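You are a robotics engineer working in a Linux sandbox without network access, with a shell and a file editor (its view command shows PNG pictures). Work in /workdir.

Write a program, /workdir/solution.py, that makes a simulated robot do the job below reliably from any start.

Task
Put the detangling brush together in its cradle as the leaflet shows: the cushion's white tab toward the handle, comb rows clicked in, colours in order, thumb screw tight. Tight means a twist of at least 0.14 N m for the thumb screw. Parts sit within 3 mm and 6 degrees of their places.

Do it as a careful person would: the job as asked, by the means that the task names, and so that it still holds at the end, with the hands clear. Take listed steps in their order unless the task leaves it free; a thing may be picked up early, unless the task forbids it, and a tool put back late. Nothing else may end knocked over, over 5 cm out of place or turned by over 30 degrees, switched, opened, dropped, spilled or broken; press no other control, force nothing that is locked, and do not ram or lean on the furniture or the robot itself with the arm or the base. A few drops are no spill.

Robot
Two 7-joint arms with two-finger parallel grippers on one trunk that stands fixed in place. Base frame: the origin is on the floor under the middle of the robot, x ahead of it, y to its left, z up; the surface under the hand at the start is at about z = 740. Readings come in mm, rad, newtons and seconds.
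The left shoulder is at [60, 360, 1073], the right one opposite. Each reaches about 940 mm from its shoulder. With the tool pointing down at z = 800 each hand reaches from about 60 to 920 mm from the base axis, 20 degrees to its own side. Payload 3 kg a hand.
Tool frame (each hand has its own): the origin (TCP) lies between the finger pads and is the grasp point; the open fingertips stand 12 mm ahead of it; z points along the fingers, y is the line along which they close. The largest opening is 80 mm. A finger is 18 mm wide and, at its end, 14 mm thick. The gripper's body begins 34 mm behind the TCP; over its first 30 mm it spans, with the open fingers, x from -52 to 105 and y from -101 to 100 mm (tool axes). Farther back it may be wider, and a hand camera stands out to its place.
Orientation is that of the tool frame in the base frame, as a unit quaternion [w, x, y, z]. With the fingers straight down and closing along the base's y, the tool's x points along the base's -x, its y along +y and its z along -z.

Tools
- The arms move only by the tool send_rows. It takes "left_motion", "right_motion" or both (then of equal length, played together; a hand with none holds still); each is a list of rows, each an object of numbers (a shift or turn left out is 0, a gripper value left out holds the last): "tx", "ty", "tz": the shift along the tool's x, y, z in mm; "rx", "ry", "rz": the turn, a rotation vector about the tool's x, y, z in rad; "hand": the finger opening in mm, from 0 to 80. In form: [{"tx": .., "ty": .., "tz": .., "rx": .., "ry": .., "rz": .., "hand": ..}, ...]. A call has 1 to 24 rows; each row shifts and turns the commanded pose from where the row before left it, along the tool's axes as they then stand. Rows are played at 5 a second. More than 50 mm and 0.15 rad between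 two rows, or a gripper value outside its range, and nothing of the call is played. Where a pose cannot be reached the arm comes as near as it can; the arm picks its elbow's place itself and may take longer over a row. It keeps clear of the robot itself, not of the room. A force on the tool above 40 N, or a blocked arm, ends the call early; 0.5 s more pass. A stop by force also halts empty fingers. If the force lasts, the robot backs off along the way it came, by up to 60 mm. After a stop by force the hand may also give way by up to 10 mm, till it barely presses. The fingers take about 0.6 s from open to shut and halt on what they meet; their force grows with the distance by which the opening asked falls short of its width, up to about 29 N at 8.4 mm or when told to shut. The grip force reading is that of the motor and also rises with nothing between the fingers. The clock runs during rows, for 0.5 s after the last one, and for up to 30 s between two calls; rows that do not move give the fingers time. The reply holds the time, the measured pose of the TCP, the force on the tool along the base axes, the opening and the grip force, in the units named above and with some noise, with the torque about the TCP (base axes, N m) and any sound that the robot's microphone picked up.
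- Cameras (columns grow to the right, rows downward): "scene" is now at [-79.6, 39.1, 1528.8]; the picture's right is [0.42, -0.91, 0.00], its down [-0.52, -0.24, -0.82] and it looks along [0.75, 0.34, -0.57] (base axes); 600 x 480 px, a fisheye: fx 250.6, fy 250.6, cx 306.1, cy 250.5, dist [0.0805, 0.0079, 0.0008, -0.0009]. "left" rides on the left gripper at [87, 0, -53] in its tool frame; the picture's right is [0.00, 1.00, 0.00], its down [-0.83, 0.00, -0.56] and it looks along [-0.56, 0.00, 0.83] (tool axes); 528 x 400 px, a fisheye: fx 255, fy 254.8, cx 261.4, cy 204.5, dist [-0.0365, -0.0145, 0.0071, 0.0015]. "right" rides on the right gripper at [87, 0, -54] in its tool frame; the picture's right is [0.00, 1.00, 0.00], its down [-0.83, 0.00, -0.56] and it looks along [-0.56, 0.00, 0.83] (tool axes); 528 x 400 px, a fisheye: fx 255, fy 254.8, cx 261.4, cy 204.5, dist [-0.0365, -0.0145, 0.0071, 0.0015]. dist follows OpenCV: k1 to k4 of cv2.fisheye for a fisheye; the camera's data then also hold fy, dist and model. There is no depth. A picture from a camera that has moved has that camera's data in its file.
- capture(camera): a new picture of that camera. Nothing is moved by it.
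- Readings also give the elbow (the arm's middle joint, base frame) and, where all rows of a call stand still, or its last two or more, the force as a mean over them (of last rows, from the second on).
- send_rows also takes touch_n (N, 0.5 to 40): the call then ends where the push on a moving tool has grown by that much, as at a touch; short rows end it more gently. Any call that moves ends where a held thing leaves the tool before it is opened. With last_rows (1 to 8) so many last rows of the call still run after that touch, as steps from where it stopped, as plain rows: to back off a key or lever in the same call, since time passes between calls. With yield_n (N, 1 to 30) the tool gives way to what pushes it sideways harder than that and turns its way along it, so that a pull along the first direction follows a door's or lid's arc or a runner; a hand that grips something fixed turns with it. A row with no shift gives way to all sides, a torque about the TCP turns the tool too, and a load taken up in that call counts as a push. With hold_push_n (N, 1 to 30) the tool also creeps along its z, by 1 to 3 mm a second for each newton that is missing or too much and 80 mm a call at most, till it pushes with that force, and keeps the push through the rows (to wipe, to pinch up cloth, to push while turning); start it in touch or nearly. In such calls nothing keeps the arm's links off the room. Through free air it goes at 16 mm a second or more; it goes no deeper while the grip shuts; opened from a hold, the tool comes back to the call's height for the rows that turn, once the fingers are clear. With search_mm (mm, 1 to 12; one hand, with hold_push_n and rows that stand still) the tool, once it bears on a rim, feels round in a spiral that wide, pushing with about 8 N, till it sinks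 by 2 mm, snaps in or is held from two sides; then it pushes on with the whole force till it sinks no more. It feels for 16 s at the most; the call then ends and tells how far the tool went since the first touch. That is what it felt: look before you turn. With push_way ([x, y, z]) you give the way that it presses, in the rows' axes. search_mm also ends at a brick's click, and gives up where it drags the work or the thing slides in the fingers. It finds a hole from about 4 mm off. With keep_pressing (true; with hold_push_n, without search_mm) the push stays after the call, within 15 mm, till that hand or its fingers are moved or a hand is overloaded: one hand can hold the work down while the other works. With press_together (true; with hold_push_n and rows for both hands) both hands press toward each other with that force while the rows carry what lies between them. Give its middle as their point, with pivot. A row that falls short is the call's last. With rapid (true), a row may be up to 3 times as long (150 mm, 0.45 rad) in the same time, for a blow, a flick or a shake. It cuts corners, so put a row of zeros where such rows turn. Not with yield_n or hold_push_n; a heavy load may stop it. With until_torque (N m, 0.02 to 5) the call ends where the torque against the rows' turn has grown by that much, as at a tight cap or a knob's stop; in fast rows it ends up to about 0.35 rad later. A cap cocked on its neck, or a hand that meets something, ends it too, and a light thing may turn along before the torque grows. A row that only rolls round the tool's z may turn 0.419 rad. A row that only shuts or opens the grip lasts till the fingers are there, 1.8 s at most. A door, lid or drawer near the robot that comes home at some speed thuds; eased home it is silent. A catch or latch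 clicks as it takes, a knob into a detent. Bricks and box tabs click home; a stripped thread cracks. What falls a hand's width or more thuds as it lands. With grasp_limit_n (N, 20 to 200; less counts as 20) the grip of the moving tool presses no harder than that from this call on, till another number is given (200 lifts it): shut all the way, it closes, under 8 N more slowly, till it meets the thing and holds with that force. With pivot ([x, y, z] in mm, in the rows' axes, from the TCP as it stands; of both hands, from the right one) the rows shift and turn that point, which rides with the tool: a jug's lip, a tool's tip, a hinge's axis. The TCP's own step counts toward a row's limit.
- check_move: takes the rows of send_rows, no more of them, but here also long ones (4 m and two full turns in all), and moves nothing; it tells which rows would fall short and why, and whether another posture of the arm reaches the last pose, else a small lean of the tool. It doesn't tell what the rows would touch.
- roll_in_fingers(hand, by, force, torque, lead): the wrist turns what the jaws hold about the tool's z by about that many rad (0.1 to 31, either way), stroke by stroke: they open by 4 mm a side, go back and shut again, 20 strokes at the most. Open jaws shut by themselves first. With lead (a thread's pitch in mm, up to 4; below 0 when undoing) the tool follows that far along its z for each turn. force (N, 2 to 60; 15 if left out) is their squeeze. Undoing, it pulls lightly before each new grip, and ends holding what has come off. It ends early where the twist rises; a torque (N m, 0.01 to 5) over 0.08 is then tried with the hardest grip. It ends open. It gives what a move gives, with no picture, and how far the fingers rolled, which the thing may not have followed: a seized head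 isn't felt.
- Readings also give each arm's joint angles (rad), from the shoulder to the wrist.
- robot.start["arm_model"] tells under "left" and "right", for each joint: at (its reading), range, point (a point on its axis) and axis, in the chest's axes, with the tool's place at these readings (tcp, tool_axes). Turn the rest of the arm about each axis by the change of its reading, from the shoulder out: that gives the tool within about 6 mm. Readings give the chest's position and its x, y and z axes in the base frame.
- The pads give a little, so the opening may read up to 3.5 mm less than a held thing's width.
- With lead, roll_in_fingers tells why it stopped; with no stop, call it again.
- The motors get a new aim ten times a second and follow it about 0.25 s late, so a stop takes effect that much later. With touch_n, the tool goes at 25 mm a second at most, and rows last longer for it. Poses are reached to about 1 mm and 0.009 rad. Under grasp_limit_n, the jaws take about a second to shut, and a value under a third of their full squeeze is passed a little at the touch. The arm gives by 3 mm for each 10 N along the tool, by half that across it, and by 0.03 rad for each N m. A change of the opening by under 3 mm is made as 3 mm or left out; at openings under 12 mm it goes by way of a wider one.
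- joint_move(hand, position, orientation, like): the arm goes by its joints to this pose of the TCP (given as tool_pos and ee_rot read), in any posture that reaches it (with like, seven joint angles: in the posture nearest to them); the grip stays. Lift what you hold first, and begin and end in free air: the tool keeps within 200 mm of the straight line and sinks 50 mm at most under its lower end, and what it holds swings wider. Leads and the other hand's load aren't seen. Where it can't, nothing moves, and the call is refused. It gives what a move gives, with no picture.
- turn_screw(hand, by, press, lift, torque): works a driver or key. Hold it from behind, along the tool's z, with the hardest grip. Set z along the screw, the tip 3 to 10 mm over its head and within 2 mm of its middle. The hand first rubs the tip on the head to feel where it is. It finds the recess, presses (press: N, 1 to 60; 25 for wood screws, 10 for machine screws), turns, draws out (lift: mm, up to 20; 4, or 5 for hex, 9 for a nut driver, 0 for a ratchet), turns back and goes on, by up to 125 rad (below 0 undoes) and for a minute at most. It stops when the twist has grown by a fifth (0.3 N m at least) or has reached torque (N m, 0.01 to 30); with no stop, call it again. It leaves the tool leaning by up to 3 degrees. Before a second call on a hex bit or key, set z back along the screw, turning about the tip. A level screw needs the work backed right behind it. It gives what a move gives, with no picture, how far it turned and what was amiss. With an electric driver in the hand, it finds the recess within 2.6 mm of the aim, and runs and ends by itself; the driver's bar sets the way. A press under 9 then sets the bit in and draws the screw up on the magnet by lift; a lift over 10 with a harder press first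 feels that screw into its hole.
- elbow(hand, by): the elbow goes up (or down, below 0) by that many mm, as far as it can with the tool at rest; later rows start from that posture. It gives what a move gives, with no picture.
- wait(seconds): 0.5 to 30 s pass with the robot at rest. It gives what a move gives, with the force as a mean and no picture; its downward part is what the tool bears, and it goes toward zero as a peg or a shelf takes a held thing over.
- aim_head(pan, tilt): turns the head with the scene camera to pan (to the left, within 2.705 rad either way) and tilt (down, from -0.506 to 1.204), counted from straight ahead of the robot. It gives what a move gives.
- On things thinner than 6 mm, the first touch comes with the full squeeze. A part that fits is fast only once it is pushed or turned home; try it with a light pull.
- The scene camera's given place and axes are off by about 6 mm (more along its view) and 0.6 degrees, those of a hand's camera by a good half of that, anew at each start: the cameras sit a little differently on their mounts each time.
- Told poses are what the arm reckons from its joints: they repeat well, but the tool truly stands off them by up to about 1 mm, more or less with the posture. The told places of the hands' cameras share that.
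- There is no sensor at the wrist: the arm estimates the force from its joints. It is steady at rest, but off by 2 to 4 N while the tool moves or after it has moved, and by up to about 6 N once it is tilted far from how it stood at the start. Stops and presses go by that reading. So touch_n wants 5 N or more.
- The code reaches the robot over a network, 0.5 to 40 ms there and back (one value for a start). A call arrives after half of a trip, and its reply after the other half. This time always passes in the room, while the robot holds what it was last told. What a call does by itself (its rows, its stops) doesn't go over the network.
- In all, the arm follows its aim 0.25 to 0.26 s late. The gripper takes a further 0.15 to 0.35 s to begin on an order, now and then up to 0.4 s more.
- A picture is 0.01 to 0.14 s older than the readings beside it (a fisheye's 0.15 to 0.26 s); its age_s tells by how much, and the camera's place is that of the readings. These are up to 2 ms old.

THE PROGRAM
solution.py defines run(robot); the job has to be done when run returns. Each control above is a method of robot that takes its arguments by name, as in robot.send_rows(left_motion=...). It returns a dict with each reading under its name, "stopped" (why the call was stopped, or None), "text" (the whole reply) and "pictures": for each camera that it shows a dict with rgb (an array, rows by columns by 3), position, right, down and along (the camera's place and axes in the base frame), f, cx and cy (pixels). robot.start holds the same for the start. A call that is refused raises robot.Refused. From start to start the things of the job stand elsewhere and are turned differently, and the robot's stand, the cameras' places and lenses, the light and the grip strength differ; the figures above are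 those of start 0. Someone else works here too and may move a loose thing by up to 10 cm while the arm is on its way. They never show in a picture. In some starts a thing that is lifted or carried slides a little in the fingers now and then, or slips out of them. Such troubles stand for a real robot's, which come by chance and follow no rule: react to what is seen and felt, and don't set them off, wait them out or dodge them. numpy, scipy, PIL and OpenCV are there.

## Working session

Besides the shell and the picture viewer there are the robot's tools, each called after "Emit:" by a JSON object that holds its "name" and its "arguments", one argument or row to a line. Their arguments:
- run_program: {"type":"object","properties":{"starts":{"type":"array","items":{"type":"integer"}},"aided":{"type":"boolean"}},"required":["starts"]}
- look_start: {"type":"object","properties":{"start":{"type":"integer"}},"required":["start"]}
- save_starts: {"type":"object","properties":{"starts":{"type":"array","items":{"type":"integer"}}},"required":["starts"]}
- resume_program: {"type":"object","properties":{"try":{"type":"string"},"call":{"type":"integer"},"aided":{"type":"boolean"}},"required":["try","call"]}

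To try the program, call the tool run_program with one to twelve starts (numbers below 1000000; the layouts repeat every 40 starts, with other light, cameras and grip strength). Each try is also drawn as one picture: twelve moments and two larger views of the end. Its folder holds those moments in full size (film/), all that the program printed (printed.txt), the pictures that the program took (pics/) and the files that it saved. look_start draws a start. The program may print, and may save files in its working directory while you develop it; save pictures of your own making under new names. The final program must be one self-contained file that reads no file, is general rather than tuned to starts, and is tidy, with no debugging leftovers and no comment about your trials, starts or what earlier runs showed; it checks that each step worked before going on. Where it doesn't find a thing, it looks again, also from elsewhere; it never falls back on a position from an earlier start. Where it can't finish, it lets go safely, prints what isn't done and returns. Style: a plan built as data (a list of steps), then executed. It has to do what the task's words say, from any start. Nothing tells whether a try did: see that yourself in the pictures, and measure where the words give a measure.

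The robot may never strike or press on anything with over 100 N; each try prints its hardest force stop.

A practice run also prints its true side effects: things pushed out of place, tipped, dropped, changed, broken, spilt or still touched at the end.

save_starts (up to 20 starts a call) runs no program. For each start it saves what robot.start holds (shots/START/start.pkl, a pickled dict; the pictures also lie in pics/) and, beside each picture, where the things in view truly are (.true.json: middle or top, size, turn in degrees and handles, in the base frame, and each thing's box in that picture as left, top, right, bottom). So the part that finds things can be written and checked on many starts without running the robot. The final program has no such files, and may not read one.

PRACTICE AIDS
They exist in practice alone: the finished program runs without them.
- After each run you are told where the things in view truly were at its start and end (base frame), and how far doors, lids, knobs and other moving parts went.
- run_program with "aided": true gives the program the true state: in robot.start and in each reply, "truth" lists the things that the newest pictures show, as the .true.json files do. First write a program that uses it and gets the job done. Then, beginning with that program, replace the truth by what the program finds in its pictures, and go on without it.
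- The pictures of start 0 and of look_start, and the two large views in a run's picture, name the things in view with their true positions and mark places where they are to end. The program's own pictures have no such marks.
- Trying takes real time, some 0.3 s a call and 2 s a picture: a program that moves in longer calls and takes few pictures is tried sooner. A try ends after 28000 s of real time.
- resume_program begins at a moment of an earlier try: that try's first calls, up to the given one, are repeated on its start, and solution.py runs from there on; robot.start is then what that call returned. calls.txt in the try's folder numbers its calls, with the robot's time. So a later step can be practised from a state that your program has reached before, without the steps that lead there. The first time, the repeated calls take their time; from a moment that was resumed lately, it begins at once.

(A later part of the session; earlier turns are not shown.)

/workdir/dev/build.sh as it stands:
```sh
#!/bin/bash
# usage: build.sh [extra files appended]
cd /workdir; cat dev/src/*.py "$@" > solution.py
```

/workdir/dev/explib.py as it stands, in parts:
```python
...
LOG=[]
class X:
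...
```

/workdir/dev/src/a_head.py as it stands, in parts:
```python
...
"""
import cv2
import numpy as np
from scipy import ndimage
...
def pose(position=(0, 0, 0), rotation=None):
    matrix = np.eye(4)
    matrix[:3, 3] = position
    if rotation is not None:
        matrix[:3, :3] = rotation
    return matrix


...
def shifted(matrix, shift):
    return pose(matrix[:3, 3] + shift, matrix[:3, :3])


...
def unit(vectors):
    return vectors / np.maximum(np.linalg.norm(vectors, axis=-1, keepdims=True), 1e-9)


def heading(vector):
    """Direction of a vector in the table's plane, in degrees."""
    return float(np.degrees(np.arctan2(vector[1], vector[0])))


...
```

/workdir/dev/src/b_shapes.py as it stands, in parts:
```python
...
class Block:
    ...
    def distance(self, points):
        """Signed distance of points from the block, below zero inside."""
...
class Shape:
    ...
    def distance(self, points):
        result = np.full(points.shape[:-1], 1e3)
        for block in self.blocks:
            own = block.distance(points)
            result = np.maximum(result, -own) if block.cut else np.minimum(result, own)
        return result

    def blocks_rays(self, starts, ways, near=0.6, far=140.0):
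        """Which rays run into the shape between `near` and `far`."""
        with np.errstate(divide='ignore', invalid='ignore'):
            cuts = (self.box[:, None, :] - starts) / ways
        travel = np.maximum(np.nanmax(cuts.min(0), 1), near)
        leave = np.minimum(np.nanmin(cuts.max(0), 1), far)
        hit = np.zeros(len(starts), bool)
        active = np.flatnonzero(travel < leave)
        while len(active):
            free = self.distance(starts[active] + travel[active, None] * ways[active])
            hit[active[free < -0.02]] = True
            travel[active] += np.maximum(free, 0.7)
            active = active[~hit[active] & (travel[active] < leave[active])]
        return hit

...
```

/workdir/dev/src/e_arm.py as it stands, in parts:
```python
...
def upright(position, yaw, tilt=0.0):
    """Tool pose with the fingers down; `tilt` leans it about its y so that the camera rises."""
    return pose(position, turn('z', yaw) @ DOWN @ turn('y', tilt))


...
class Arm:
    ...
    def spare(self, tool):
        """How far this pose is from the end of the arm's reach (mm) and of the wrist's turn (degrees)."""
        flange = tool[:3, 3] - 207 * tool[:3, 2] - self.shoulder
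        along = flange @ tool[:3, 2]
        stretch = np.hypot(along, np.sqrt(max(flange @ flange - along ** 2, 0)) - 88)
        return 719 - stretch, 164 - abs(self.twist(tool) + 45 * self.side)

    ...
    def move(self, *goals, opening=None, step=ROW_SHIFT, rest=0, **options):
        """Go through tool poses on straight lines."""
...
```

Emit:
{"name": "resume_program", "arguments": {
  "try": "runs/013_start0",
  "call": 196,
  "aided": true
}}

```text
start 0: the program ran to its end; ended at 563 s after 34 calls; force stops 0; side effects: none; picture: runs/014_start0/film.png
truly, at the start (base frame, mm): brush cushion middle [453.0, 118.0, 746.0], turned -83.0 degrees; brush frame middle [675.0, 88.0, 744.0], turned -16.0 degrees; red comb row middle [778.0, -87.0, 744.0], turned -62.0 degrees; orange comb row middle [764.0, 174.0, 744.0], turned -84.0 degrees; yellow comb row middle [664.0, 177.0, 744.0], turned 69.0 degrees; green comb row middle [755.0, -263.0, 744.0], turned -103.0 degrees; blue comb row middle [663.0, -33.0, 744.0], turned -61.0 degrees; thumb screw middle [767.0, -190.0, 751.0], turned -171.0 degrees; hair towel middle [702.0, 339.0, 761.0], its own corners [[778.0, 415.0, 743.0], [710.0, 358.0, 743.0], [563.0, 393.0, 778.0], [666.0, 216.0, 746.0]], 28% lying open; brush back middle [591.0, -88.0, 755.0], turned -90.0 degrees; thumb nut middle [566.0, -372.0, 747.0], turned -90.0 degrees; thumb nut middle [626.0, -372.0, 747.0], turned -90.0 degrees; crank middle [723.0, -364.0, 759.0], turned -5.0 degrees
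truly, at the end (base frame, mm): brush cushion middle [591.0, -34.0, 763.0], turned -91.0 degrees; brush frame middle [591.0, -44.0, 766.0], turned -91.0 degrees; red comb row middle [592.0, 0.0, 777.0], turned -91.0 degrees; orange comb row middle [764.0, 174.0, 744.0], turned -84.0 degrees; yellow comb row middle [664.0, 177.0, 744.0], turned 69.0 degrees; green comb row middle [755.0, -263.0, 744.0], turned -103.0 degrees; blue comb row middle [663.0, -33.0, 744.0], turned -61.0 degrees; thumb screw middle [591.0, -96.0, 769.0], turned -107.0 degrees; brush back middle [591.0, -88.0, 755.0], turned -90.0 degrees; thumb nut middle [566.0, -372.0, 747.0], turned -90.0 degrees; thumb nut middle [626.0, -372.0, 747.0], turned -90.0 degrees; crank middle [723.0, -364.0, 759.0], turned -5.0 degrees; leaflet middle [939.0, -11.0, 873.0], turned -89.0 degrees; mill stand middle [631.0, -502.0, 810.0], turned -90.0 degrees; bridge bar middle [746.0, -502.0, 745.0], turned -87.0 degrees; hair towel middle [702.0, 339.0, 761.0], its own corners [[778.0, 415.0, 743.0], [710.0, 358.0, 743.0], [563.0, 393.0, 778.0], [666.0, 216.0, 746.0]], 28% lying open
st at the wrist rose to the torque asked for']
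   TRUE thumb screw [591.0, -96.0, 769.0] -99.0 0 [755.0, 782.0]
by -0.4 tq 0.12 yaw 122 t 455.2 [591.0, -95.7, 784.7] F [-0.7, -0.6, 0.1] T [0.04, -0.11, 0.01] open 32.6 0.1 ['fingers rolled: 0.0', 'strokes: 2', 'stopped: the twist at the wrist rose to the torque asked for']
   TRUE thumb screw [591.0, -96.0, 769.0] -96.0 0 [755.0, 782.0]
by -0.4 tq 0.15 yaw 124 t 467.9 [591.1, -96.1, 784.8] F [0.4, -0.2, -0.1] T [-0.01, -0.04, -0.06] open 33.9 0.1 ['fingers rolled: -0.035', 'strokes: 2', 'stopped: the twist at the wrist rose to the torque asked for']
   TRUE thumb screw [591.0, -96.0, 769.0] -89.0 0 [755.0, 782.0]
by -0.4 tq 0.2 yaw 143 t 475.2 [591.8, -96.0, 785.8] F [0.2, 0.9, -0.4] T [0.02, -0.05, -0.13] open 33.0 0.1 ['fingers rolled: -0.401', 'strokes: 1']
   TRUE thumb screw [591.0, -96.0, 769.0] -67.0 0 [755.0, 782.0]
by 1.5 tq 0.2 yaw 93 t 488.8 [591.2, -96.0, 785.3] F [0.1, -0.1, 0.4] T [-0.13, 0.07, 0.01] open 33.0 0.1 ['fingers rolled: 0.209', 'strokes: 2', 'stopped: the twist at the wrist rose to the torque asked for']
   TRUE thumb screw [591.0, -96.0, 769.0] -97.0 0 [755.0, 782.0]
by 1.2 tq 0.25 yaw 110 t 502.2 [590.9, -95.8, 785.8] F [1.1, -0.4, 0.0] T [0.05, 0.11, 0.0] open 33.0 0.0 ['fingers rolled: 0.035', 'strokes: 2', 'stopped: the twist at the wrist rose to the torque asked for']
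   TRUE thumb screw [591.0, -96.0, 769.0] -100.0 0 [755.0, 782.0]
by 1.2 tq 0.3 yaw 49 t 519.6 [590.4, -96.1, 785.4] F [0.3, -0.7, -1.1] T [0.13, -0.07, -0.12] open 33.0 0.1 ['fingers rolled: 1.204', 'strokes: 3']
   TRUE thumb screw [591.0, -96.0, 769.0] -104.0 0 [755.0, 782.0]
by 1.2 tq 0.4 yaw 51 t 531.5 [590.7, -96.5, 785.1] F [0.7, 0.0, -0.7] T [-0.01, 0.02, -0.07] open 33.0 0.1 ['fingers rolled: 1.204', 'strokes: 2']
   TRUE thumb screw [591.0, -96.0, 769.0] -105.0 0 [755.0, 782.0]
by 1.2 tq 0.5 yaw 51 t 542.6 [590.4, -96.3, 785.0] F [0.0, -0.5, 1.3] T [0.04, -0.09, 0.0] open 33.0 0.1 ['fingers rolled: 1.204', 'strokes: 2']
   TRUE thumb screw [591.0, -96.0, 769.0] -106.0 0 [755.0, 782.0]
by 1.2 tq 0.7 yaw 51 t 552.6 [589.9, -96.0, 784.7] F [-0.2, -1.0, 0.7] T [0.01, 0.07, -0.08] open 33.0 0.0 ['fingers rolled: 1.204', 'strokes: 2']
   TRUE thumb screw [591.0, -96.0, 769.0] -106.0 0 [755.0, 782.0]
by 1.2 tq 1.0 yaw 51 t 562.6 [591.1, -95.2, 785.0] F [0.0, 0.6, 1.4] T [-0.01, 0.03, -0.05] open 33.0 0.1 ['fingers rolled: 1.204', 'strokes: 2']
   TRUE thumb screw [591.0, -96.0, 769.0] -107.0 0 [755.0, 782.0]
```

```bash
cd /workdir
cat dev/tab.py; python3 - <<'EOF'
import json,glob,numpy as np,cv2
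im=np.full((900,1100,3),255,np.uint8)
def px(dx,dy): return (int(550-dy*1.0),int(480-dx*1.2))
col={'red':(0,0,255),'orange':(0,140,255),'yellow':(0,200,200),'green':(0,160,0),'blue':(255,0,0),'cushion':(0,0,0),'frame':(150,150,150),'screw':(200,0,200)}
names={}
for s in range(40):
    T={}
    for f in glob.glob(f'shots/{s}/pics/*.true.json'):
        d=json.load(open(f)); d=d if isinstance(d,list) else d.get('things',d)
        for o in d: T[(o['name'],tuple(o.get('centre',o.get('top',[0,0,0]))))]=o
    b=[o for o in T.values() if o['name']=='brush back'][0]['centre']
    for o in T.values():
        c=np.array(o.get('centre',o.get('top')))-b
        k=[k for k in col if k in o['name'] and ('comb' in o['name'] or 'brush' in o['name'] or 'thumb screw' in o['name'])]
        if k: cv2.circle(im,px(c[0],c[1]),5,col[k[0]],-1)
        else: names.setdefault(o['name'],[]).append([*c,o.get('yaw',0),*o.get('size',[0,0,0])]); cv2.circle(im,px(c[0],c[1]),2,(90,90,0),1)
for n,v in names.items():
    v=np.array(v,float); print(n,len(v),v.min(0),v.max(0))
cv2.rectangle(im,px(-44,29.5+98),px(44,29.5-98),(0,0,0),1); cv2.rectangle(im,px(94,21+92),px(146,21-92),(0,0,0),1); cv2.circle(im,px(105,-113),13,(0,0,0),1)
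for d in range(-300,400,100): cv2.line(im,px(d,-540),px(d,540),(220,220,220)); cv2.putText(im,str(d),px(d,540),0,.4,(0,0,0))
for d in range(-500,600,100): cv2.line(im,px(-330,d),px(390,d),(220,220,220)); cv2.putText(im,str(d),px(-330,d),0,.4,(0,0,0))
cv2.imwrite('pics/m.png',im)
EOF
```

```text
import json,pickle,glob
for s in range(40):
    T={}
    for c in ['scene','right','left']:
        try:
            for t in json.load(open(f'shots/{s}/pics/000_{c}.true.json'))['things']:
                T[t['name']]=t
        except Exception as e: pass
    d=pickle.load(open(f'shots/{s}/start.pkl','rb'))
    print('--',s,d['left_tool_pos'],d['right_tool_pos'],d['left_ee_rot'],d['head pan, tilt'])
    for n in ['brush back','brush cushion','brush frame','red comb row','orange comb row','yellow comb row','green comb row','blue comb row','thumb screw']:
        t=T.get(n)
        if t: print('   ',n,t['centre'],t['size'],t['yaw'],t['tilt'],t['foot_top_z'])
        else: print('   ',n,'MISSING')
hair towel 39 [110. 427.   6.   0.   0.   0.   0.] [111. 427.   6.   0.   0.   0.   0.]
brush back 40 [  0.   0.   0. -90. 217.  56.  15.] [  0.   0.   0. -90. 217.  56.  15.]
thumb nut 80 [ -25. -284.   -8.  -90.   23.   23.   14.] [  35. -284.   -8.  -90.   23.   23.   14.]
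crank 37 [ 132. -276.    4.   -5.   56.   20.   38.] [ 132. -275.    4.   -5.   56.   20.   38.]
mill stand 34 [  40. -414.   55.  -90.  160.   92.  140.] [  40. -414.   55.  -90.  160.   92.  140.]
coarse sieve 6 [ -25. -564.   -2.  -90.   52.   52.   26.] [ -25. -564.   -2.  -90.   52.   52.   26.]
bridge bar 24 [ 155. -414.  -10.  -87.  146.   24.   10.] [ 155. -414.  -10.  -87.  146.   24.   10.]
leaflet 10 [325.  28. 118. -92. 420. 193. 265.] [342.  79. 118. -90. 420. 193. 265.]
mini blender base 11 [148. 635.  27. -90. 120. 162.  84.] [148. 635.  27. -90. 120. 162.  84.]
fine sieve 1 [  65. -564.   -2.  -90.   52.   52.   26.] [  65. -564.   -2.  -90.   52.   52.   26.]
```

View /workdir/pics/m.png

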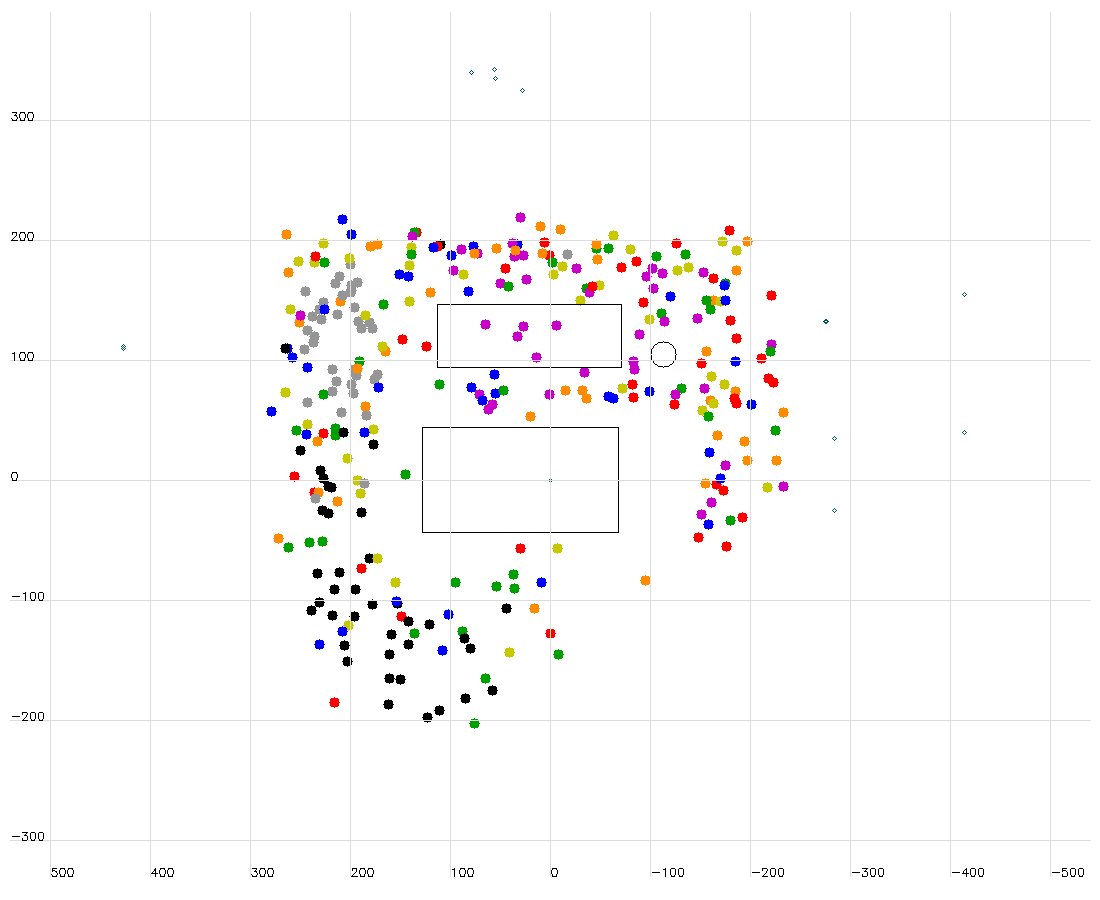

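```bash
cd /workdir; python3 - <<'EOF'
import re
p='dev/src/b_shapes.py'; s=open(p).read()
s=s.replace('''    def blocks_rays(self, starts''','''    @cached_property
    def skin(self):
        """Points all over the surface, about half the spacing apart, and the tone of each."""
        grain = self.spacing / 2
        axes = [np.linspace(low + 0.05, high - 0.05, int((high - low) / grain) + 2) for low, high in self.box.T]
        points = np.stack(np.meshgrid(*axes), -1).reshape(-1, 3)
        points = points[np.abs(self.distance(points) + 0.3 * grain) < 0.6 * grain]
        nearest = np.argmin([block.distance(points) for block in self.solids], axis=0)
        return points, np.array([block.tone for block in self.solids])[nearest]

    def blocks_rays(self, starts''')
open(p,'w').write(s)
p='dev/src/a_head.py'; s=open(p).read()
s=s.replace('import cv2\n','from collections import namedtuple\nfrom functools import cached_property, lru_cache\nfrom itertools import product\n\nimport cv2\n')
open(p,'w').write(s)
EOF
cat > dev/exp1.py <<'EOF'
def run(robot):
    x=X(robot); R,L=x.R,x.L; Z=740.
    T={}
    def upd(t):
        for o in t: T.setdefault(o['name'],o)
    upd(robot.start['truth'])
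    def look(tag,A):
        r=robot.capture(camera=A.name); upd(r['truth'])
        LOG.append(dict(tag=tag,cam=A.name,pic=r['pictures'][A.name],mount=A.mount.copy(),read={k:v for k,v in x.rd.items() if k not in('pictures','truth','arm_model')}))
    for A in (R,L):
        LOG.append(dict(tag='start',cam=A.name,pic=robot.start['pictures'][A.name],mount=A.mount.copy(),read={k:v for k,v in x.rd.items() if k not in('pictures','truth','arm_model')}))
    b=np.array(T['brush back']['centre']); b[2]=Z; o=b+[0,45,0]
    def park(A): A.move(shifted(A.aim,[0,0,max(0,900-A.aim[2,3])]),upright([350,450*A.side,1050],0))
    park(L)
    def close(A,name):
        c=np.array(T[name]['centre'],float); h=heading(c-A.shoulder)
        for tw in (0,-75*A.side):
            for lean in (0,10,20,30):
                rot=Rotation.from_rotvec(np.radians(lean)*np.array([np.sin(np.radians(h)),-np.cos(np.radians(h)),0])).as_matrix()@upright(c,h+tw)[:3,:3]
                g=pose(c-70*rot[:,2],rot)
                if A.spare(g)[0]>5 and (c[0]<b[0]+160 or lean>=10): break
            if tw and c[0]>b[0]+160: g=shifted(g,[-20,0,15])
            A.move(shifted(g,[0,0,25]),g,rest=2); look('close '+name,A)
    for A in (R,L):
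        for dx in (-90,70):
            g=upright(b+[dx,20+130*A.side,260],0,12)
            while A.spare(g)[0]<10: g=shifted(g,[-10,0,0])
            A.move(g,rest=2); look('over',A)
        h=heading(o-A.shoulder)
        for tw,tilt in ((-85,0),(0,0),(60,22),(60,-18),(100,0),(165,0)):
            g=upright(o+[0,0,75],h-A.side*tw,tilt)
            while A.spare(g)[0]<10: g=shifted(g,-5*unit((o-A.shoulder)*[1,1,0]))
            A.move(g,rest=2); look('calib',A)
        names=[n for n in T if n in('brush cushion','brush frame','thumb screw') or 'comb' in n]
        for n in sorted(names,key=lambda n:T[n]['centre'][1]):
            c=np.array(T[n]['centre']); mine='right' if np.hypot(*(c-R.shoulder)[:2])<np.hypot(*(c-L.shoulder)[:2])+60 else 'left'
            if mine==A.name: close(A,n)
        park(A)
    pickle.dump(dict(log=LOG,truth=T),open('data.pkl','wb'))
EOF
dev/build.sh dev/explib.py dev/exp1.py
```

```text
(no output)
```

Emit:
{"name": "run_program", "arguments": {
  "starts": [2,26],
  "aided": true
}}

```text
start 2: the program ran to its end; ended at 111 s after 69 calls; force stops 0; side effects: none; picture: runs/015_start2/film.png
truly, at the start (base frame, mm): brush cushion middle [471.0, 33.0, 746.0], turned 148.0 degrees; brush frame middle [647.0, 121.0, 744.0], turned -9.0 degrees; red comb row middle [587.0, -254.0, 744.0], turned 30.0 degrees; orange comb row middle [741.0, -251.0, 744.0], turned -175.0 degrees; yellow comb row middle [772.0, 148.0, 744.0], turned -171.0 degrees; green comb row middle [628.0, 127.0, 747.0], turned -147.0 degrees; blue comb row middle [659.0, -151.0, 744.0], turned -163.0 degrees; thumb screw middle [783.0, 1.0, 751.0], turned -97.0 degrees; thumb nut middle [566.0, -372.0, 747.0], turned -90.0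 degrees; thumb nut middle [626.0, -372.0, 747.0], turned -90.0 degrees; hair towel middle [701.0, 339.0, 761.0], its own corners [[778.0, 415.0, 743.0], [710.0, 358.0, 743.0], [563.0, 393.0, 778.0], [666.0, 217.0, 746.0]], 28% lying open; brush back middle [591.0, -88.0, 755.0], turned -90.0 degrees; crank middle [723.0, -363.0, 759.0], turned -5.0 degrees; mill stand middle [631.0, -502.0, 810.0], turned -90.0 degrees; bridge bar middle [746.0, -502.0, 745.0], turned -87.0 degrees; leaflet middle [926.0, -33.0, 873.0], turned -90.0 degrees
truly, at the end (base frame, mm): brush cushion middle [471.0, 33.0, 746.0], turned 148.0 degrees; brush frame middle [647.0, 121.0, 744.0], turned -9.0 degrees; red comb row middle [587.0, -254.0, 744.0], turned 30.0 degrees; orange comb row middle [741.0, -251.0, 744.0], turned -175.0 degrees; yellow comb row middle [772.0, 148.0, 744.0], turned -171.0 degrees; green comb row middle [628.0, 127.0, 747.0], turned -147.0 degrees; blue comb row middle [659.0, -151.0, 744.0], turned -163.0 degrees; thumb screw middle [783.0, 1.0, 751.0], turned -97.0 degrees; thumb nut middle [566.0, -372.0, 747.0], turned -90.0 degrees; mill stand middle [631.0, -502.0, 810.0], turned -90.0 degrees; thumb nut middle [626.0, -372.0, 747.0], turned -90.0 degrees; coarse sieve middle [566.0, -652.0, 753.0], turned -90.0 degrees

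start 26: the program ran to its end; ended at 112 s after 69 calls; force stops 0; side effects: none; picture: runs/015_start26/film.png
truly, at the start (base frame, mm): brush cushion middle [478.0, 80.0, 746.0], turned -159.0 degrees; brush frame middle [739.0, 89.0, 744.0], turned -18.0 degrees; red comb row middle [676.0, -356.0, 744.0], turned 101.0 degrees; orange comb row middle [784.0, -84.0, 744.0], turned -9.0 degrees; yellow comb row middle [447.0, -97.0, 744.0], turned 140.0 degrees; green comb row middle [777.0, -244.0, 744.0], turned 19.0 degrees; blue comb row middle [733.0, 88.0, 744.0], turned -115.0 degrees; thumb screw middle [794.0, 0.0, 751.0], turned -162.0 degrees; hair towel middle [702.0, 289.0, 761.0], its own corners [[778.0, 365.0, 743.0], [710.0, 308.0, 743.0], [563.0, 343.0, 778.0], [666.0, 167.0, 746.0]], 28% lying open; thumb nut middle [566.0, -422.0, 747.0], turned -90.0 degrees; thumb nut middle [626.0, -422.0, 747.0], turned -90.0 degrees; brush back middle [591.0, -138.0, 755.0], turned -90.0 degrees; crank middle [723.0, -413.0, 759.0], turned -5.0 degrees; mill stand middle [631.0, -552.0, 810.0], turned -90.0 degrees; leaflet middle [931.0, -59.0, 873.0], turned -90.0 degrees; bridge bar middle [746.0, -552.0, 745.0], turned -87.0 degrees
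truly, at the end (base frame, mm): brush cushion middle [478.0, 80.0, 746.0], turned -159.0 degrees; brush frame middle [739.0, 89.0, 744.0], turned -18.0 degrees; red comb row middle [676.0, -356.0, 744.0], turned 101.0 degrees; orange comb row middle [784.0, -84.0, 744.0], turned -9.0 degrees; yellow comb row middle [447.0, -97.0, 744.0], turned 140.0 degrees; green comb row middle [777.0, -244.0, 744.0], turned 19.0 degrees; blue comb row middle [733.0, 88.0, 744.0], turned -115.0 degrees; thumb screw middle [794.0, 0.0, 751.0], turned -162.0 degrees; thumb nut middle [566.0, -422.0, 747.0], turned -90.0 degrees; thumb nut middle [626.0, -422.0, 747.0], turned -90.0 degrees; mill stand middle [631.0, -552.0, 810.0], turned -90.0 degrees
```

```bash
ls -la /workdir/runs/*_start26
```

```text
total 22336
drwxr-xr-x  4 agent agent     4096 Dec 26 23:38 .
drwxr-xr-x 16 agent agent     4096 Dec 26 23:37 ..
-rw-r--r--  1 agent agent     1307 Jan  1  1970 calls.txt
-rw-r--r--  1 agent agent 21621912 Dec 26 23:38 data.pkl
drwxr-xr-x  2 agent agent     4096 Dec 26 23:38 film
-rw-r--r--  1 agent agent  1190330 Jan  1  1970 film.png
drwxr-xr-x  2 agent agent     4096 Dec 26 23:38 pics
-rw-r--r--  1 agent agent        0 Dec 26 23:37 printed.txt
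-rw-r--r--  1 agent agent    34194 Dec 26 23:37 solution.py
```

Emit:
{"name": "run_program", "arguments": {
  "starts": [5,6,9,10,11,13,16,19,23,25,27,39],
  "aided": true
}}

```text
start 5: the program ran to its end; ended at 108 s after 69 calls; force stops 0; side effects: none; picture: runs/016_start5/film.png
truly, at the start (base frame, mm): brush cushion middle [404.0, 174.0, 746.0], turned -143.0 degrees; brush frame middle [678.0, 206.0, 744.0], turned -1.0 degrees; red comb row middle [692.0, -199.0, 744.0], turned 35.0 degrees; orange comb row middle [644.0, 32.0, 748.0], turned -15.0 degrees; yellow comb row middle [740.0, 153.0, 744.0], turned 59.0 degrees; green comb row middle [751.0, -24.0, 747.0], turned 0.0 degrees; blue comb row middle [701.0, 275.0, 744.0], turned 158.0 degrees; thumb screw middle [690.0, -71.0, 751.0], turned -170.0 degrees; thumb nut middle [566.0, -272.0, 747.0], turned -90.0 degrees; thumb nut middle [626.0, -272.0, 747.0], turned -90.0 degrees; crank middle [723.0, -263.0, 759.0], turned -5.0 degrees; brush back middle [591.0, 12.0, 755.0], turned -90.0 degrees; mill stand middle [631.0, -402.0, 810.0], turned -90.0 degrees; hair towel middle [701.0, 439.0, 761.0], its own corners [[778.0, 515.0, 743.0], [710.0, 458.0, 743.0], [563.0, 493.0, 778.0], [666.0, 317.0, 746.0]], 28% lying open; bridge bar middle [746.0, -402.0, 745.0], turned -87.0 degrees
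truly, at the end (base frame, mm): brush cushion middle [404.0, 174.0, 746.0], turned -143.0 degrees; brush frame middle [678.0, 206.0, 744.0], turned -1.0 degrees; red comb row middle [692.0, -199.0, 744.0], turned 35.0 degrees; orange comb row middle [644.0, 32.0, 748.0], turned -15.0 degrees; yellow comb row middle [740.0, 153.0, 744.0], turned 59.0 degrees; green comb row middle [751.0, -24.0, 747.0], turned 0.0 degrees; blue comb row middle [701.0, 275.0, 744.0], turned 158.0 degrees; thumb screw middle [690.0, -71.0, 751.0], turned -170.0 degrees; coarse sieve middle [566.0, -552.0, 753.0], turned -90.0 degrees; mill stand middle [631.0, -402.0, 810.0], turned -90.0 degrees; thumb nut middle [566.0, -272.0, 747.0], turned -90.0 degrees; fine sieve middle [656.0, -552.0, 753.0], turned -90.0 degrees; thumb nut middle [626.0, -272.0, 747.0], turned -90.0 degrees

start 6: the program ran to its end; ended at 113 s after 69 calls; force stops 0; side effects: none; picture: runs/016_start6/film.png
truly, at the start (base frame, mm): brush cushion middle [539.0, 93.0, 746.0], turned 2.0 degrees; brush frame middle [783.0, 93.0, 744.0], turned -2.0 degrees; red comb row middle [849.0, -317.0, 744.0], turned -100.0 degrees; orange comb row middle [657.0, -364.0, 744.0], turned 104.0 degrees; yellow comb row middle [659.0, 65.0, 744.0], turned -102.0 degrees; green comb row middle [562.0, -101.0, 744.0], turned 162.0 degrees; blue comb row middle [721.0, -27.0, 745.0], turned 173.0 degrees; thumb screw middle [731.0, -172.0, 751.0], turned -105.0 degrees; thumb nut middle [616.0, -422.0, 747.0], turned -90.0 degrees; thumb nut middle [676.0, -422.0, 747.0], turned -90.0 degrees; hair towel middle [752.0, 289.0, 761.0], its own corners [[828.0, 365.0, 743.0], [760.0, 308.0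, 743.0], [613.0, 343.0, 778.0], [716.0, 167.0, 746.0]], 28% lying open; brush back middle [641.0, -138.0, 755.0], turned -90.0 degrees; crank middle [773.0, -413.0, 759.0], turned -5.0 degrees; mill stand middle [681.0, -552.0, 810.0], turned -90.0 degrees; mini blender base middle [789.0, 497.0, 782.0], turned -90.0 degrees; bridge bar middle [796.0, -552.0, 745.0], turned -87.0 degrees
truly, at the end (base frame, mm): brush cushion middle [539.0, 93.0, 746.0], turned 2.0 degrees; brush frame middle [783.0, 93.0, 744.0], turned -2.0 degrees; red comb row middle [849.0, -317.0, 744.0], turned -100.0 degrees; orange comb row middle [657.0, -364.0, 744.0], turned 104.0 degrees; yellow comb row middle [659.0, 65.0, 744.0], turned -102.0 degrees; green comb row middle [562.0, -101.0, 744.0], turned 162.0 degrees; blue comb row middle [721.0, -27.0, 745.0], turned 173.0 degrees; thumb screw middle [731.0, -172.0, 751.0], turned -105.0 degrees; thumb nut middle [616.0, -422.0, 747.0], turned -90.0 degrees; thumb nut middle [676.0, -422.0, 747.0], turned -90.0 degrees

start 9: the program ran to its end; ended at 111 s after 69 calls; force stops 0; side effects: none; picture: runs/016_start9/film.png
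truly, at the start (base frame, mm): brush cushion middle [514.0, 123.0, 746.0], turned 104.0 degrees; brush frame middle [680.0, 107.0, 744.0], turned -20.0 degrees; red comb row middle [768.0, -159.0, 744.0], turned -155.0 degrees; orange comb row middle [786.0, 92.0, 744.0], turned -91.0 degrees; yellow comb row middle [534.0, -95.0, 748.0], turned 157.0 degrees; green comb row middle [772.0, -90.0, 744.0], turned 150.0 degrees; blue comb row middle [657.0, -20.0, 744.0], turned 147.0 degrees; thumb screw middle [780.0, -15.0, 751.0], turned 141.0 degrees; thumb nut middle [626.0, -372.0, 747.0], turned -90.0 degrees; thumb nut middle [566.0, -372.0, 747.0], turned -90.0 degrees; hair towel middle [701.0, 339.0, 761.0], its own corners [[778.0, 415.0, 743.0], [710.0, 358.0, 743.0], [563.0, 393.0, 778.0], [666.0, 217.0, 746.0]], 28% lying open; crank middle [723.0, -363.0, 759.0], turned -5.0 degrees; mill stand middle [631.0, -502.0, 810.0], turned -90.0 degrees; bridge bar middle [746.0, -502.0, 745.0], turned -87.0 degrees; brush back middle [591.0, -88.0, 755.0], turned -90.0 degrees; coarse sieve middle [566.0, -652.0, 753.0], turned -90.0 degrees
truly, at the end (base frame, mm): brush cushion middle [514.0, 123.0, 746.0], turned 104.0 degrees; brush frame middle [680.0, 107.0, 744.0], turned -20.0 degrees; red comb row middle [768.0, -159.0, 744.0], turned -155.0 degrees; orange comb row middle [786.0, 92.0, 744.0], turned -91.0 degrees; yellow comb row middle [534.0, -95.0, 748.0], turned 157.0 degrees; green comb row middle [772.0, -90.0, 744.0], turned 150.0 degrees; blue comb row middle [657.0, -20.0, 744.0], turned 147.0 degrees; thumb screw middle [780.0, -15.0, 751.0], turned 141.0 degrees; thumb nut middle [566.0, -372.0, 747.0], turned -90.0 degrees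; mill stand middle [631.0, -502.0, 810.0], turned -90.0 degrees; thumb nut middle [626.0, -372.0, 747.0], turned -90.0 degrees; coarse sieve middle [566.0, -652.0, 753.0], turned -90.0 degrees

start 10: the program ran to its end; ended at 110 s after 69 calls; force stops 0; side effects: none; picture: runs/016_start10/film.png
truly, at the start (base frame, mm): brush cushion middle [787.0, -78.0, 746.0], turned -104.0 degrees; brush frame middle [665.0, 30.0, 744.0], turned 1.0 degrees; red comb row middle [630.0, 39.0, 747.0], turned -97.0 degrees; orange comb row middle [484.0, -172.0, 744.0], turned -37.0 degrees; yellow comb row middle [773.0, 64.0, 744.0], turned -158.0 degrees; green comb row middle [465.0, -100.0, 744.0], turned -40.0 degrees; blue comb row middle [648.0, 91.0, 744.0], turned -44.0 degrees; thumb screw middle [603.0, -363.0, 751.0], turned 173.0 degrees; hair towel middle [702.0, 239.0, 761.0], its own corners [[778.0, 315.0, 743.0], [710.0, 258.0, 743.0], [563.0, 293.0, 778.0], [666.0, 116.0, 746.0]], 28% lying open; brush back middle [591.0, -188.0, 755.0], turned -90.0 degrees; mini blender base middle [739.0, 447.0, 782.0], turned -90.0 degrees; thumb nut middle [566.0, -472.0, 747.0], turned -90.0 degrees; thumb nut middle [626.0, -472.0, 747.0], turned -90.0 degrees; crank middle [723.0, -464.0, 759.0], turned -5.0 degrees
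truly, at the end (base frame, mm): brush cushion middle [787.0, -78.0, 746.0], turned -104.0 degrees; brush frame middle [665.0, 30.0, 744.0], turned 1.0 degrees; red comb row middle [630.0, 39.0, 747.0], turned -97.0 degrees; orange comb row middle [484.0, -172.0, 744.0], turned -37.0 degrees; yellow comb row middle [773.0, 64.0, 744.0], turned -158.0 degrees; green comb row middle [465.0, -100.0, 744.0], turned -40.0 degrees; blue comb row middle [648.0, 91.0, 744.0], turned -44.0 degrees; thumb screw middle [603.0, -363.0, 751.0], turned 173.0 degrees; thumb nut middle [566.0, -472.0, 747.0], turned -90.0 degrees; thumb nut middle [626.0, -472.0, 747.0], turned -90.0 degrees; mill stand middle [631.0, -602.0, 810.0], turned -90.0 degrees

start 11: the program ran to its end; ended at 110 s after 69 calls; force stops 0; side effects: none; picture: runs/016_start11/film.png
truly, at the start (base frame, mm): brush cushion middle [454.0, 4.0, 746.0], turned 123.0 degrees; brush frame middle [723.0, 54.0, 744.0], turned 2.0 degrees; red comb row middle [560.0, -330.0, 744.0], turned 115.0 degrees; orange comb row middle [722.0, 113.0, 744.0], turned 85.0 degrees; yellow comb row middle [591.0, 55.0, 744.0], turned 158.0 degrees; green comb row middle [784.0, -184.0, 744.0], turned 46.0 degrees; blue comb row middle [796.0, 61.0, 747.0], turned 12.0 degrees; thumb screw middle [755.0, -88.0, 754.0], turned -24.0 degrees; brush back middle [591.0, -138.0, 755.0], turned -90.0 degrees; hair towel middle [702.0, 289.0, 761.0], its own corners [[778.0, 365.0, 743.0], [710.0, 308.0, 743.0], [563.0, 343.0, 778.0], [666.0, 167.0, 746.0]], 28% lying open; thumb nut middle [566.0, -422.0, 747.0], turned -90.0 degrees; thumb nut middle [626.0, -422.0, 747.0], turned -90.0 degrees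; crank middle [723.0, -413.0, 759.0], turned -5.0 degrees; leaflet middle [933.0, -82.0, 873.0], turned -90.0 degrees; mill stand middle [631.0, -552.0, 810.0], turned -90.0 degrees
truly, at the end (base frame, mm): brush cushion middle [454.0, 4.0, 746.0], turned 123.0 degrees; brush frame middle [723.0, 54.0, 744.0], turned 2.0 degrees; red comb row middle [560.0, -330.0, 744.0], turned 115.0 degrees; orange comb row middle [722.0, 113.0, 744.0], turned 85.0 degrees; yellow comb row middle [591.0, 55.0, 744.0], turned 158.0 degrees; green comb row middle [784.0, -184.0, 744.0], turned 46.0 degrees; blue comb row middle [796.0, 61.0, 747.0], turned 12.0 degrees; thumb screw middle [755.0, -88.0, 754.0], turned -24.0 degrees; thumb nut middle [566.0, -422.0, 747.0], turned -90.0 degrees; thumb nut middle [626.0, -422.0, 747.0], turned -90.0 degrees; mill stand middle [631.0, -552.0, 810.0], turned -90.0 degrees

start 13: the program ran to its end; ended at 111 s after 69 calls; force stops 0; side effects: none; picture: runs/016_start13/film.png
truly, at the start (base frame, mm): brush cushion middle [399.0, -27.0, 746.0], turned -116.0 degrees; brush frame middle [663.0, 59.0, 744.0], turned -161.0 degrees; red comb row middle [777.0, 97.0, 744.0], turned -106.0 degrees; orange comb row middle [698.0, 27.0, 748.0], turned -100.0 degrees; yellow comb row middle [667.0, -210.0, 744.0], turned -173.0 degrees; green comb row middle [784.0, -196.0, 744.0], turned -91.0 degrees; blue comb row middle [614.0, -297.0, 744.0], turned 28.0 degrees; thumb screw middle [778.0, -111.0, 751.0], turned -177.0 degrees; hair towel middle [702.0, 289.0, 761.0], its own corners [[778.0, 365.0, 743.0], [710.0, 308.0, 743.0], [563.0, 343.0, 778.0], [666.0, 166.0, 746.0]], 28% lying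 open; thumb nut middle [566.0, -422.0, 747.0], turned -90.0 degrees; thumb nut middle [626.0, -422.0, 747.0], turned -90.0 degrees; brush back middle [591.0, -138.0, 755.0], turned -90.0 degrees; crank middle [723.0, -414.0, 759.0], turned -5.0 degrees; mill stand middle [631.0, -552.0, 810.0], turned -90.0 degrees; mini blender base middle [739.0, 497.0, 782.0], turned -90.0 degrees
truly, at the end (base frame, mm): brush cushion middle [399.0, -27.0, 746.0], turned -116.0 degrees; brush frame middle [663.0, 59.0, 744.0], turned -161.0 degrees; red comb row middle [777.0, 97.0, 744.0], turned -106.0 degrees; orange comb row middle [698.0, 27.0, 748.0], turned -100.0 degrees; yellow comb row middle [667.0, -210.0, 744.0], turned -173.0 degrees; green comb row middle [784.0, -196.0, 744.0], turned -91.0 degrees; blue comb row middle [614.0, -297.0, 744.0], turned 28.0 degrees; thumb screw middle [778.0, -111.0, 751.0], turned -177.0 degrees; thumb nut middle [566.0, -422.0, 747.0], turned -90.0 degrees; thumb nut middle [626.0, -422.0, 747.0], turned -90.0 degrees; mill stand middle [631.0, -552.0, 810.0], turned -90.0 degrees

start 16: the program ran to its end; ended at 112 s after 69 calls; force stops 0; side effects: none; picture: runs/016_start16/film.png
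truly, at the start (base frame, mm): brush cushion middle [473.0, 54.0, 746.0], turned -86.0 degrees; brush frame middle [749.0, 111.0, 744.0], turned 105.0 degrees; red comb row middle [654.0, -212.0, 744.0], turned 6.0 degrees; orange comb row middle [652.0, 97.0, 744.0], turned -16.0 degrees; yellow comb row middle [768.0, -226.0, 744.0], turned 107.0 degrees; green comb row middle [671.0, 23.0, 745.0], turned 165.0 degrees; blue comb row middle [786.0, -11.0, 744.0], turned 115.0 degrees; thumb screw middle [721.0, -23.0, 755.0], turned -97.0 degrees; thumb nut middle [566.0, -372.0, 747.0], turned -90.0 degrees; thumb nut middle [626.0, -372.0, 747.0], turned -90.0 degrees; hair towel middle [701.0, 339.0, 761.0], its own corners [[778.0, 415.0, 743.0], [710.0, 358.0, 743.0], [563.0, 393.0, 778.0], [666.0, 217.0, 746.0]], 28% lying open; brush back middle [591.0, -88.0, 755.0], turned -90.0 degrees; mill stand middle [631.0, -502.0, 810.0], turned -90.0 degrees; crank middle [723.0, -363.0, 759.0], turned -5.0 degrees
truly, at the end (base frame, mm): brush cushion middle [473.0, 54.0, 746.0], turned -86.0 degrees; brush frame middle [749.0, 111.0, 744.0], turned 105.0 degrees; red comb row middle [654.0, -212.0, 744.0], turned 6.0 degrees; orange comb row middle [652.0, 97.0, 744.0], turned -16.0 degrees; yellow comb row middle [768.0, -226.0, 744.0], turned 107.0 degrees; green comb row middle [671.0, 23.0, 745.0], turned 165.0 degrees; blue comb row middle [786.0, -11.0, 744.0], turned 115.0 degrees; thumb screw middle [721.0, -23.0, 755.0], turned -97.0 degrees; thumb nut middle [566.0, -372.0, 747.0], turned -90.0 degrees; mill stand middle [631.0, -502.0, 810.0], turned -90.0 degrees; thumb nut middle [626.0, -372.0, 747.0], turned -90.0 degrees; coarse sieve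 middle [566.0, -652.0, 753.0], turned -90.0 degrees

start 19: the program ran to its end; ended at 110 s after 69 calls; force stops 0; side effects: none; picture: runs/016_start19/film.png
truly, at the start (base frame, mm): brush cushion middle [512.0, 121.0, 746.0], turned 163.0 degrees; brush frame middle [767.0, 140.0, 744.0], turned 23.0 degrees; red comb row middle [705.0, -224.0, 744.0], turned -90.0 degrees; orange comb row middle [837.0, 135.0, 744.0], turned -148.0 degrees; yellow comb row middle [803.0, -87.0, 745.0], turned -52.0 degrees; green comb row middle [589.0, 203.0, 744.0], turned -44.0 degrees; blue comb row middle [735.0, 205.0, 744.0], turned 157.0 degrees; thumb screw middle [769.0, -11.0, 756.0], turned -141.0 degrees; thumb nut middle [616.0, -322.0, 747.0], turned -90.0 degrees; thumb nut middle [676.0, -322.0, 747.0], turned -90.0 degrees; crank middle [773.0, -313.0, 759.0], turned -5.0 degrees; mill stand middle [681.0, -452.0, 810.0], turned -90.0 degrees; brush back middle [641.0, -38.0, 755.0], turned -90.0 degrees; hair towel middle [751.0, 389.0, 761.0], its own corners [[828.0, 465.0, 743.0], [760.0, 408.0, 743.0], [613.0, 443.0, 778.0], [716.0, 267.0, 746.0]], 28% lying open; bridge bar middle [796.0, -452.0, 745.0], turned -87.0 degrees; coarse sieve middle [616.0, -602.0, 753.0], turned -90.0 degrees
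truly, at the end (base frame, mm): brush cushion middle [512.0, 121.0, 746.0], turned 163.0 degrees; brush frame middle [767.0, 140.0, 744.0], turned 23.0 degrees; red comb row middle [705.0, -224.0, 744.0], turned -90.0 degrees; orange comb row middle [837.0, 135.0, 744.0], turned -148.0 degrees; yellow comb row middle [803.0, -87.0, 745.0], turned -52.0 degrees; green comb row middle [589.0, 203.0, 744.0], turned -44.0 degrees; blue comb row middle [735.0, 205.0, 744.0], turned 157.0 degrees; thumb screw middle [769.0, -11.0, 756.0], turned -141.0 degrees; thumb nut middle [616.0, -322.0, 747.0], turned -90.0 degrees; coarse sieve middle [616.0, -602.0, 753.0], turned -90.0 degrees; mill stand middle [681.0, -452.0, 810.0], turned -90.0 degrees

start 23: the program ran to its end; ended at 109 s after 69 calls; force stops 0; side effects: none; picture: runs/016_start23/film.png
truly, at the start (base frame, mm): brush cushion middle [513.0, 195.0, 746.0], turned -40.0 degrees; brush frame middle [673.0, 176.0, 744.0], turned 12.0 degrees; red comb row middle [659.0, -222.0, 744.0], turned -4.0 degrees; orange comb row middle [747.0, 82.0, 747.0], turned 0.0 degrees; yellow comb row middle [776.0, 163.0, 744.0], turned 103.0 degrees; green comb row middle [446.0, -46.0, 744.0], turned 23.0 degrees; blue comb row middle [679.0, 18.0, 745.0], turned 177.0 degrees; thumb screw middle [788.0, 0.0, 751.0], turned -6.0 degrees; thumb nut middle [566.0, -322.0, 747.0], turned -90.0 degrees; thumb nut middle [626.0, -322.0, 747.0], turned -90.0 degrees; crank middle [723.0, -313.0, 759.0], turned -5.0 degrees; hair towel middle [701.0, 389.0, 761.0], its own corners [[778.0, 465.0, 743.0], [710.0, 408.0, 743.0], [563.0, 443.0, 778.0], [666.0, 267.0, 746.0]], 28% lying open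; brush back middle [591.0, -38.0, 755.0], turned -90.0 degrees; mill stand middle [631.0, -452.0, 810.0], turned -90.0 degrees; bridge bar middle [746.0, -452.0, 745.0], turned -87.0 degrees
truly, at the end (base frame, mm): brush cushion middle [513.0, 195.0, 746.0], turned -40.0 degrees; brush frame middle [673.0, 176.0, 744.0], turned 12.0 degrees; red comb row middle [659.0, -222.0, 744.0], turned -4.0 degrees; orange comb row middle [747.0, 82.0, 747.0], turned 0.0 degrees; yellow comb row middle [776.0, 163.0, 744.0], turned 103.0 degrees; green comb row middle [446.0, -46.0, 744.0], turned 23.0 degrees; blue comb row middle [679.0, 18.0, 745.0], turned 177.0 degrees; thumb screw middle [788.0, 0.0, 751.0], turned -6.0 degrees; thumb nut middle [566.0, -322.0, 747.0], turned -90.0 degrees; coarse sieve middle [566.0, -602.0, 753.0], turned -90.0 degrees; mill stand middle [631.0, -452.0, 810.0], turned -90.0 degrees; thumb nut middle [626.0, -322.0, 747.0], turned -90.0 degrees

start 25: the program ran to its end; ended at 110 s after 69 calls; force stops 0; side effects: none; picture: runs/016_start25/film.png
truly, at the start (base frame, mm): brush cushion middle [409.0, 97.0, 746.0], turned -79.0 degrees; brush frame middle [725.0, 241.0, 744.0], turned -16.0 degrees; red comb row middle [789.0, 18.0, 744.0], turned 78.0 degrees; orange comb row middle [684.0, 205.0, 747.0], turned -65.0 degrees; yellow comb row middle [585.0, -205.0, 744.0], turned -57.0 degrees; green comb row middle [667.0, -119.0, 744.0], turned -75.0 degrees; blue comb row middle [761.0, 154.0, 744.0], turned -10.0 degrees; thumb screw middle [751.0, -91.0, 751.0], turned -81.0 degrees; thumb nut middle [566.0, -272.0, 747.0], turned -90.0 degrees; thumb nut middle [626.0, -272.0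, 747.0], turned -90.0 degrees; hair towel middle [701.0, 439.0, 761.0], its own corners [[778.0, 515.0, 743.0], [710.0, 458.0, 743.0], [563.0, 493.0, 778.0], [666.0, 317.0, 746.0]], 28% lying open; crank middle [723.0, -263.0, 759.0], turned -5.0 degrees; mill stand middle [631.0, -402.0, 810.0], turned -90.0 degrees; brush back middle [591.0, 12.0, 755.0], turned -90.0 degrees; bridge bar middle [746.0, -402.0, 745.0], turned -87.0 degrees; leaflet middle [933.0, 68.0, 873.0], turned -90.0 degrees
truly, at the end (base frame, mm): brush cushion middle [409.0, 97.0, 746.0], turned -79.0 degrees; brush frame middle [725.0, 241.0, 744.0], turned -16.0 degrees; red comb row middle [789.0, 18.0, 744.0], turned 78.0 degrees; orange comb row middle [684.0, 205.0, 747.0], turned -65.0 degrees; yellow comb row middle [585.0, -205.0, 744.0], turned -57.0 degrees; green comb row middle [667.0, -119.0, 744.0], turned -75.0 degrees; blue comb row middle [761.0, 154.0, 744.0], turned -10.0 degrees; thumb screw middle [751.0, -91.0, 751.0], turned -81.0 degrees; coarse sieve middle [566.0, -552.0, 753.0], turned -90.0 degrees; mill stand middle [631.0, -402.0, 810.0], turned -90.0 degrees; thumb nut middle [566.0, -272.0, 747.0], turned -90.0 degrees; fine sieve middle [656.0, -552.0, 753.0], turned -90.0 degrees; thumb nut middle [626.0, -272.0, 747.0], turned -90.0 degrees

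start 27: the program ran to its end; ended at 111 s after 69 calls; force stops 0; side effects: none; picture: runs/016_start27/film.png
truly, at the start (base frame, mm): brush cushion middle [426.0, -27.0, 746.0], turned 107.0 degrees; brush frame middle [656.0, 55.0, 744.0], turned 5.0 degrees; red comb row middle [688.0, -339.0, 744.0], turned 160.0 degrees; orange comb row middle [740.0, 22.0, 744.0], turned -154.0 degrees; yellow comb row middle [526.0, -15.0, 744.0], turned -6.0 degrees; green comb row middle [698.0, -408.0, 744.0], turned 17.0 degrees; blue comb row middle [668.0, -109.0, 745.0], turned 161.0 degrees; thumb screw middle [766.0, -91.0, 751.0], turned -91.0 degrees; hair towel middle [702.0, 239.0, 761.0], its own corners [[778.0, 315.0, 743.0], [710.0, 258.0, 743.0], [563.0, 293.0, 778.0], [666.0, 117.0, 746.0]], 28% lying open; brush back middle [591.0, -188.0, 755.0], turned -90.0 degrees; thumb nut middle [566.0, -472.0, 747.0], turned -90.0 degrees; thumb nut middle [626.0, -472.0, 747.0], turned -90.0 degrees
truly, at the end (base frame, mm): brush cushion middle [426.0, -27.0, 746.0], turned 107.0 degrees; brush frame middle [656.0, 55.0, 744.0], turned 5.0 degrees; red comb row middle [688.0, -339.0, 744.0], turned 160.0 degrees; orange comb row middle [740.0, 22.0, 744.0], turned -154.0 degrees; yellow comb row middle [526.0, -15.0, 744.0], turned -6.0 degrees; green comb row middle [698.0, -408.0, 744.0], turned 17.0 degrees; blue comb row middle [668.0, -109.0, 745.0], turned 161.0 degrees; thumb nut middle [566.0, -472.0, 747.0], turned -90.0 degrees; thumb nut middle [626.0, -472.0, 747.0], turned -90.0 degrees; mill stand middle [631.0, -602.0, 810.0], turned -90.0 degrees

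start 39: the program ran to its end; ended at 108 s after 69 calls; force stops 0; side effects: none; picture: runs/016_start39/film.png
truly, at the start (base frame, mm): brush cushion middle [636.0, 184.0, 746.0], turned 88.0 degrees; brush frame middle [772.0, 143.0, 744.0], turned 5.0 degrees; red comb row middle [584.0, -8.0, 747.0], turned 162.0 degrees; orange comb row middle [830.0, -30.0, 744.0], turned 65.0 degrees; yellow comb row middle [778.0, 147.0, 744.0], turned 95.0 degrees; green comb row middle [438.0, 38.0, 744.0], turned -99.0 degrees; blue comb row middle [743.0, 220.0, 744.0], turned 35.0 degrees; thumb screw middle [814.0, -191.0, 751.0], turned -109.0 degrees; hair towel middle [751.0, 389.0, 761.0], its own corners [[828.0, 465.0, 743.0], [760.0, 408.0, 743.0], [613.0, 443.0, 778.0], [716.0, 267.0, 746.0]], 28% lying open; brush back middle [641.0, -38.0, 755.0], turned -90.0 degrees; thumb nut middle [616.0, -322.0, 747.0], turned -90.0 degrees; thumb nut middle [676.0, -322.0, 747.0], turned -90.0 degrees; mini blender base middle [789.0, 597.0, 782.0], turned -90.0 degrees; crank middle [773.0, -313.0, 759.0], turned -5.0 degrees
truly, at the end (base frame, mm): brush cushion middle [636.0, 184.0, 746.0], turned 88.0 degrees; brush frame middle [772.0, 143.0, 744.0], turned 5.0 degrees; red comb row middle [584.0, -8.0, 747.0], turned 162.0 degrees; orange comb row middle [830.0, -30.0, 744.0], turned 65.0 degrees; yellow comb row middle [778.0, 147.0, 744.0], turned 95.0 degrees; green comb row middle [438.0, 38.0, 744.0], turned -99.0 degrees; blue comb row middle [743.0, 220.0, 744.0], turned 35.0 degrees; thumb nut middle [616.0, -322.0, 747.0], turned -90.0 degrees; coarse sieve middle [616.0, -602.0, 753.0], turned -90.0 degrees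; mill stand middle [681.0, -452.0, 810.0], turned -90.0 degrees
```

```bash
df -h /workdir | tail -1; du -sh /workdir/runs
```

```text
/dev/vda        252G  2.1G   80G   3% /
605M	/workdir/runs
```

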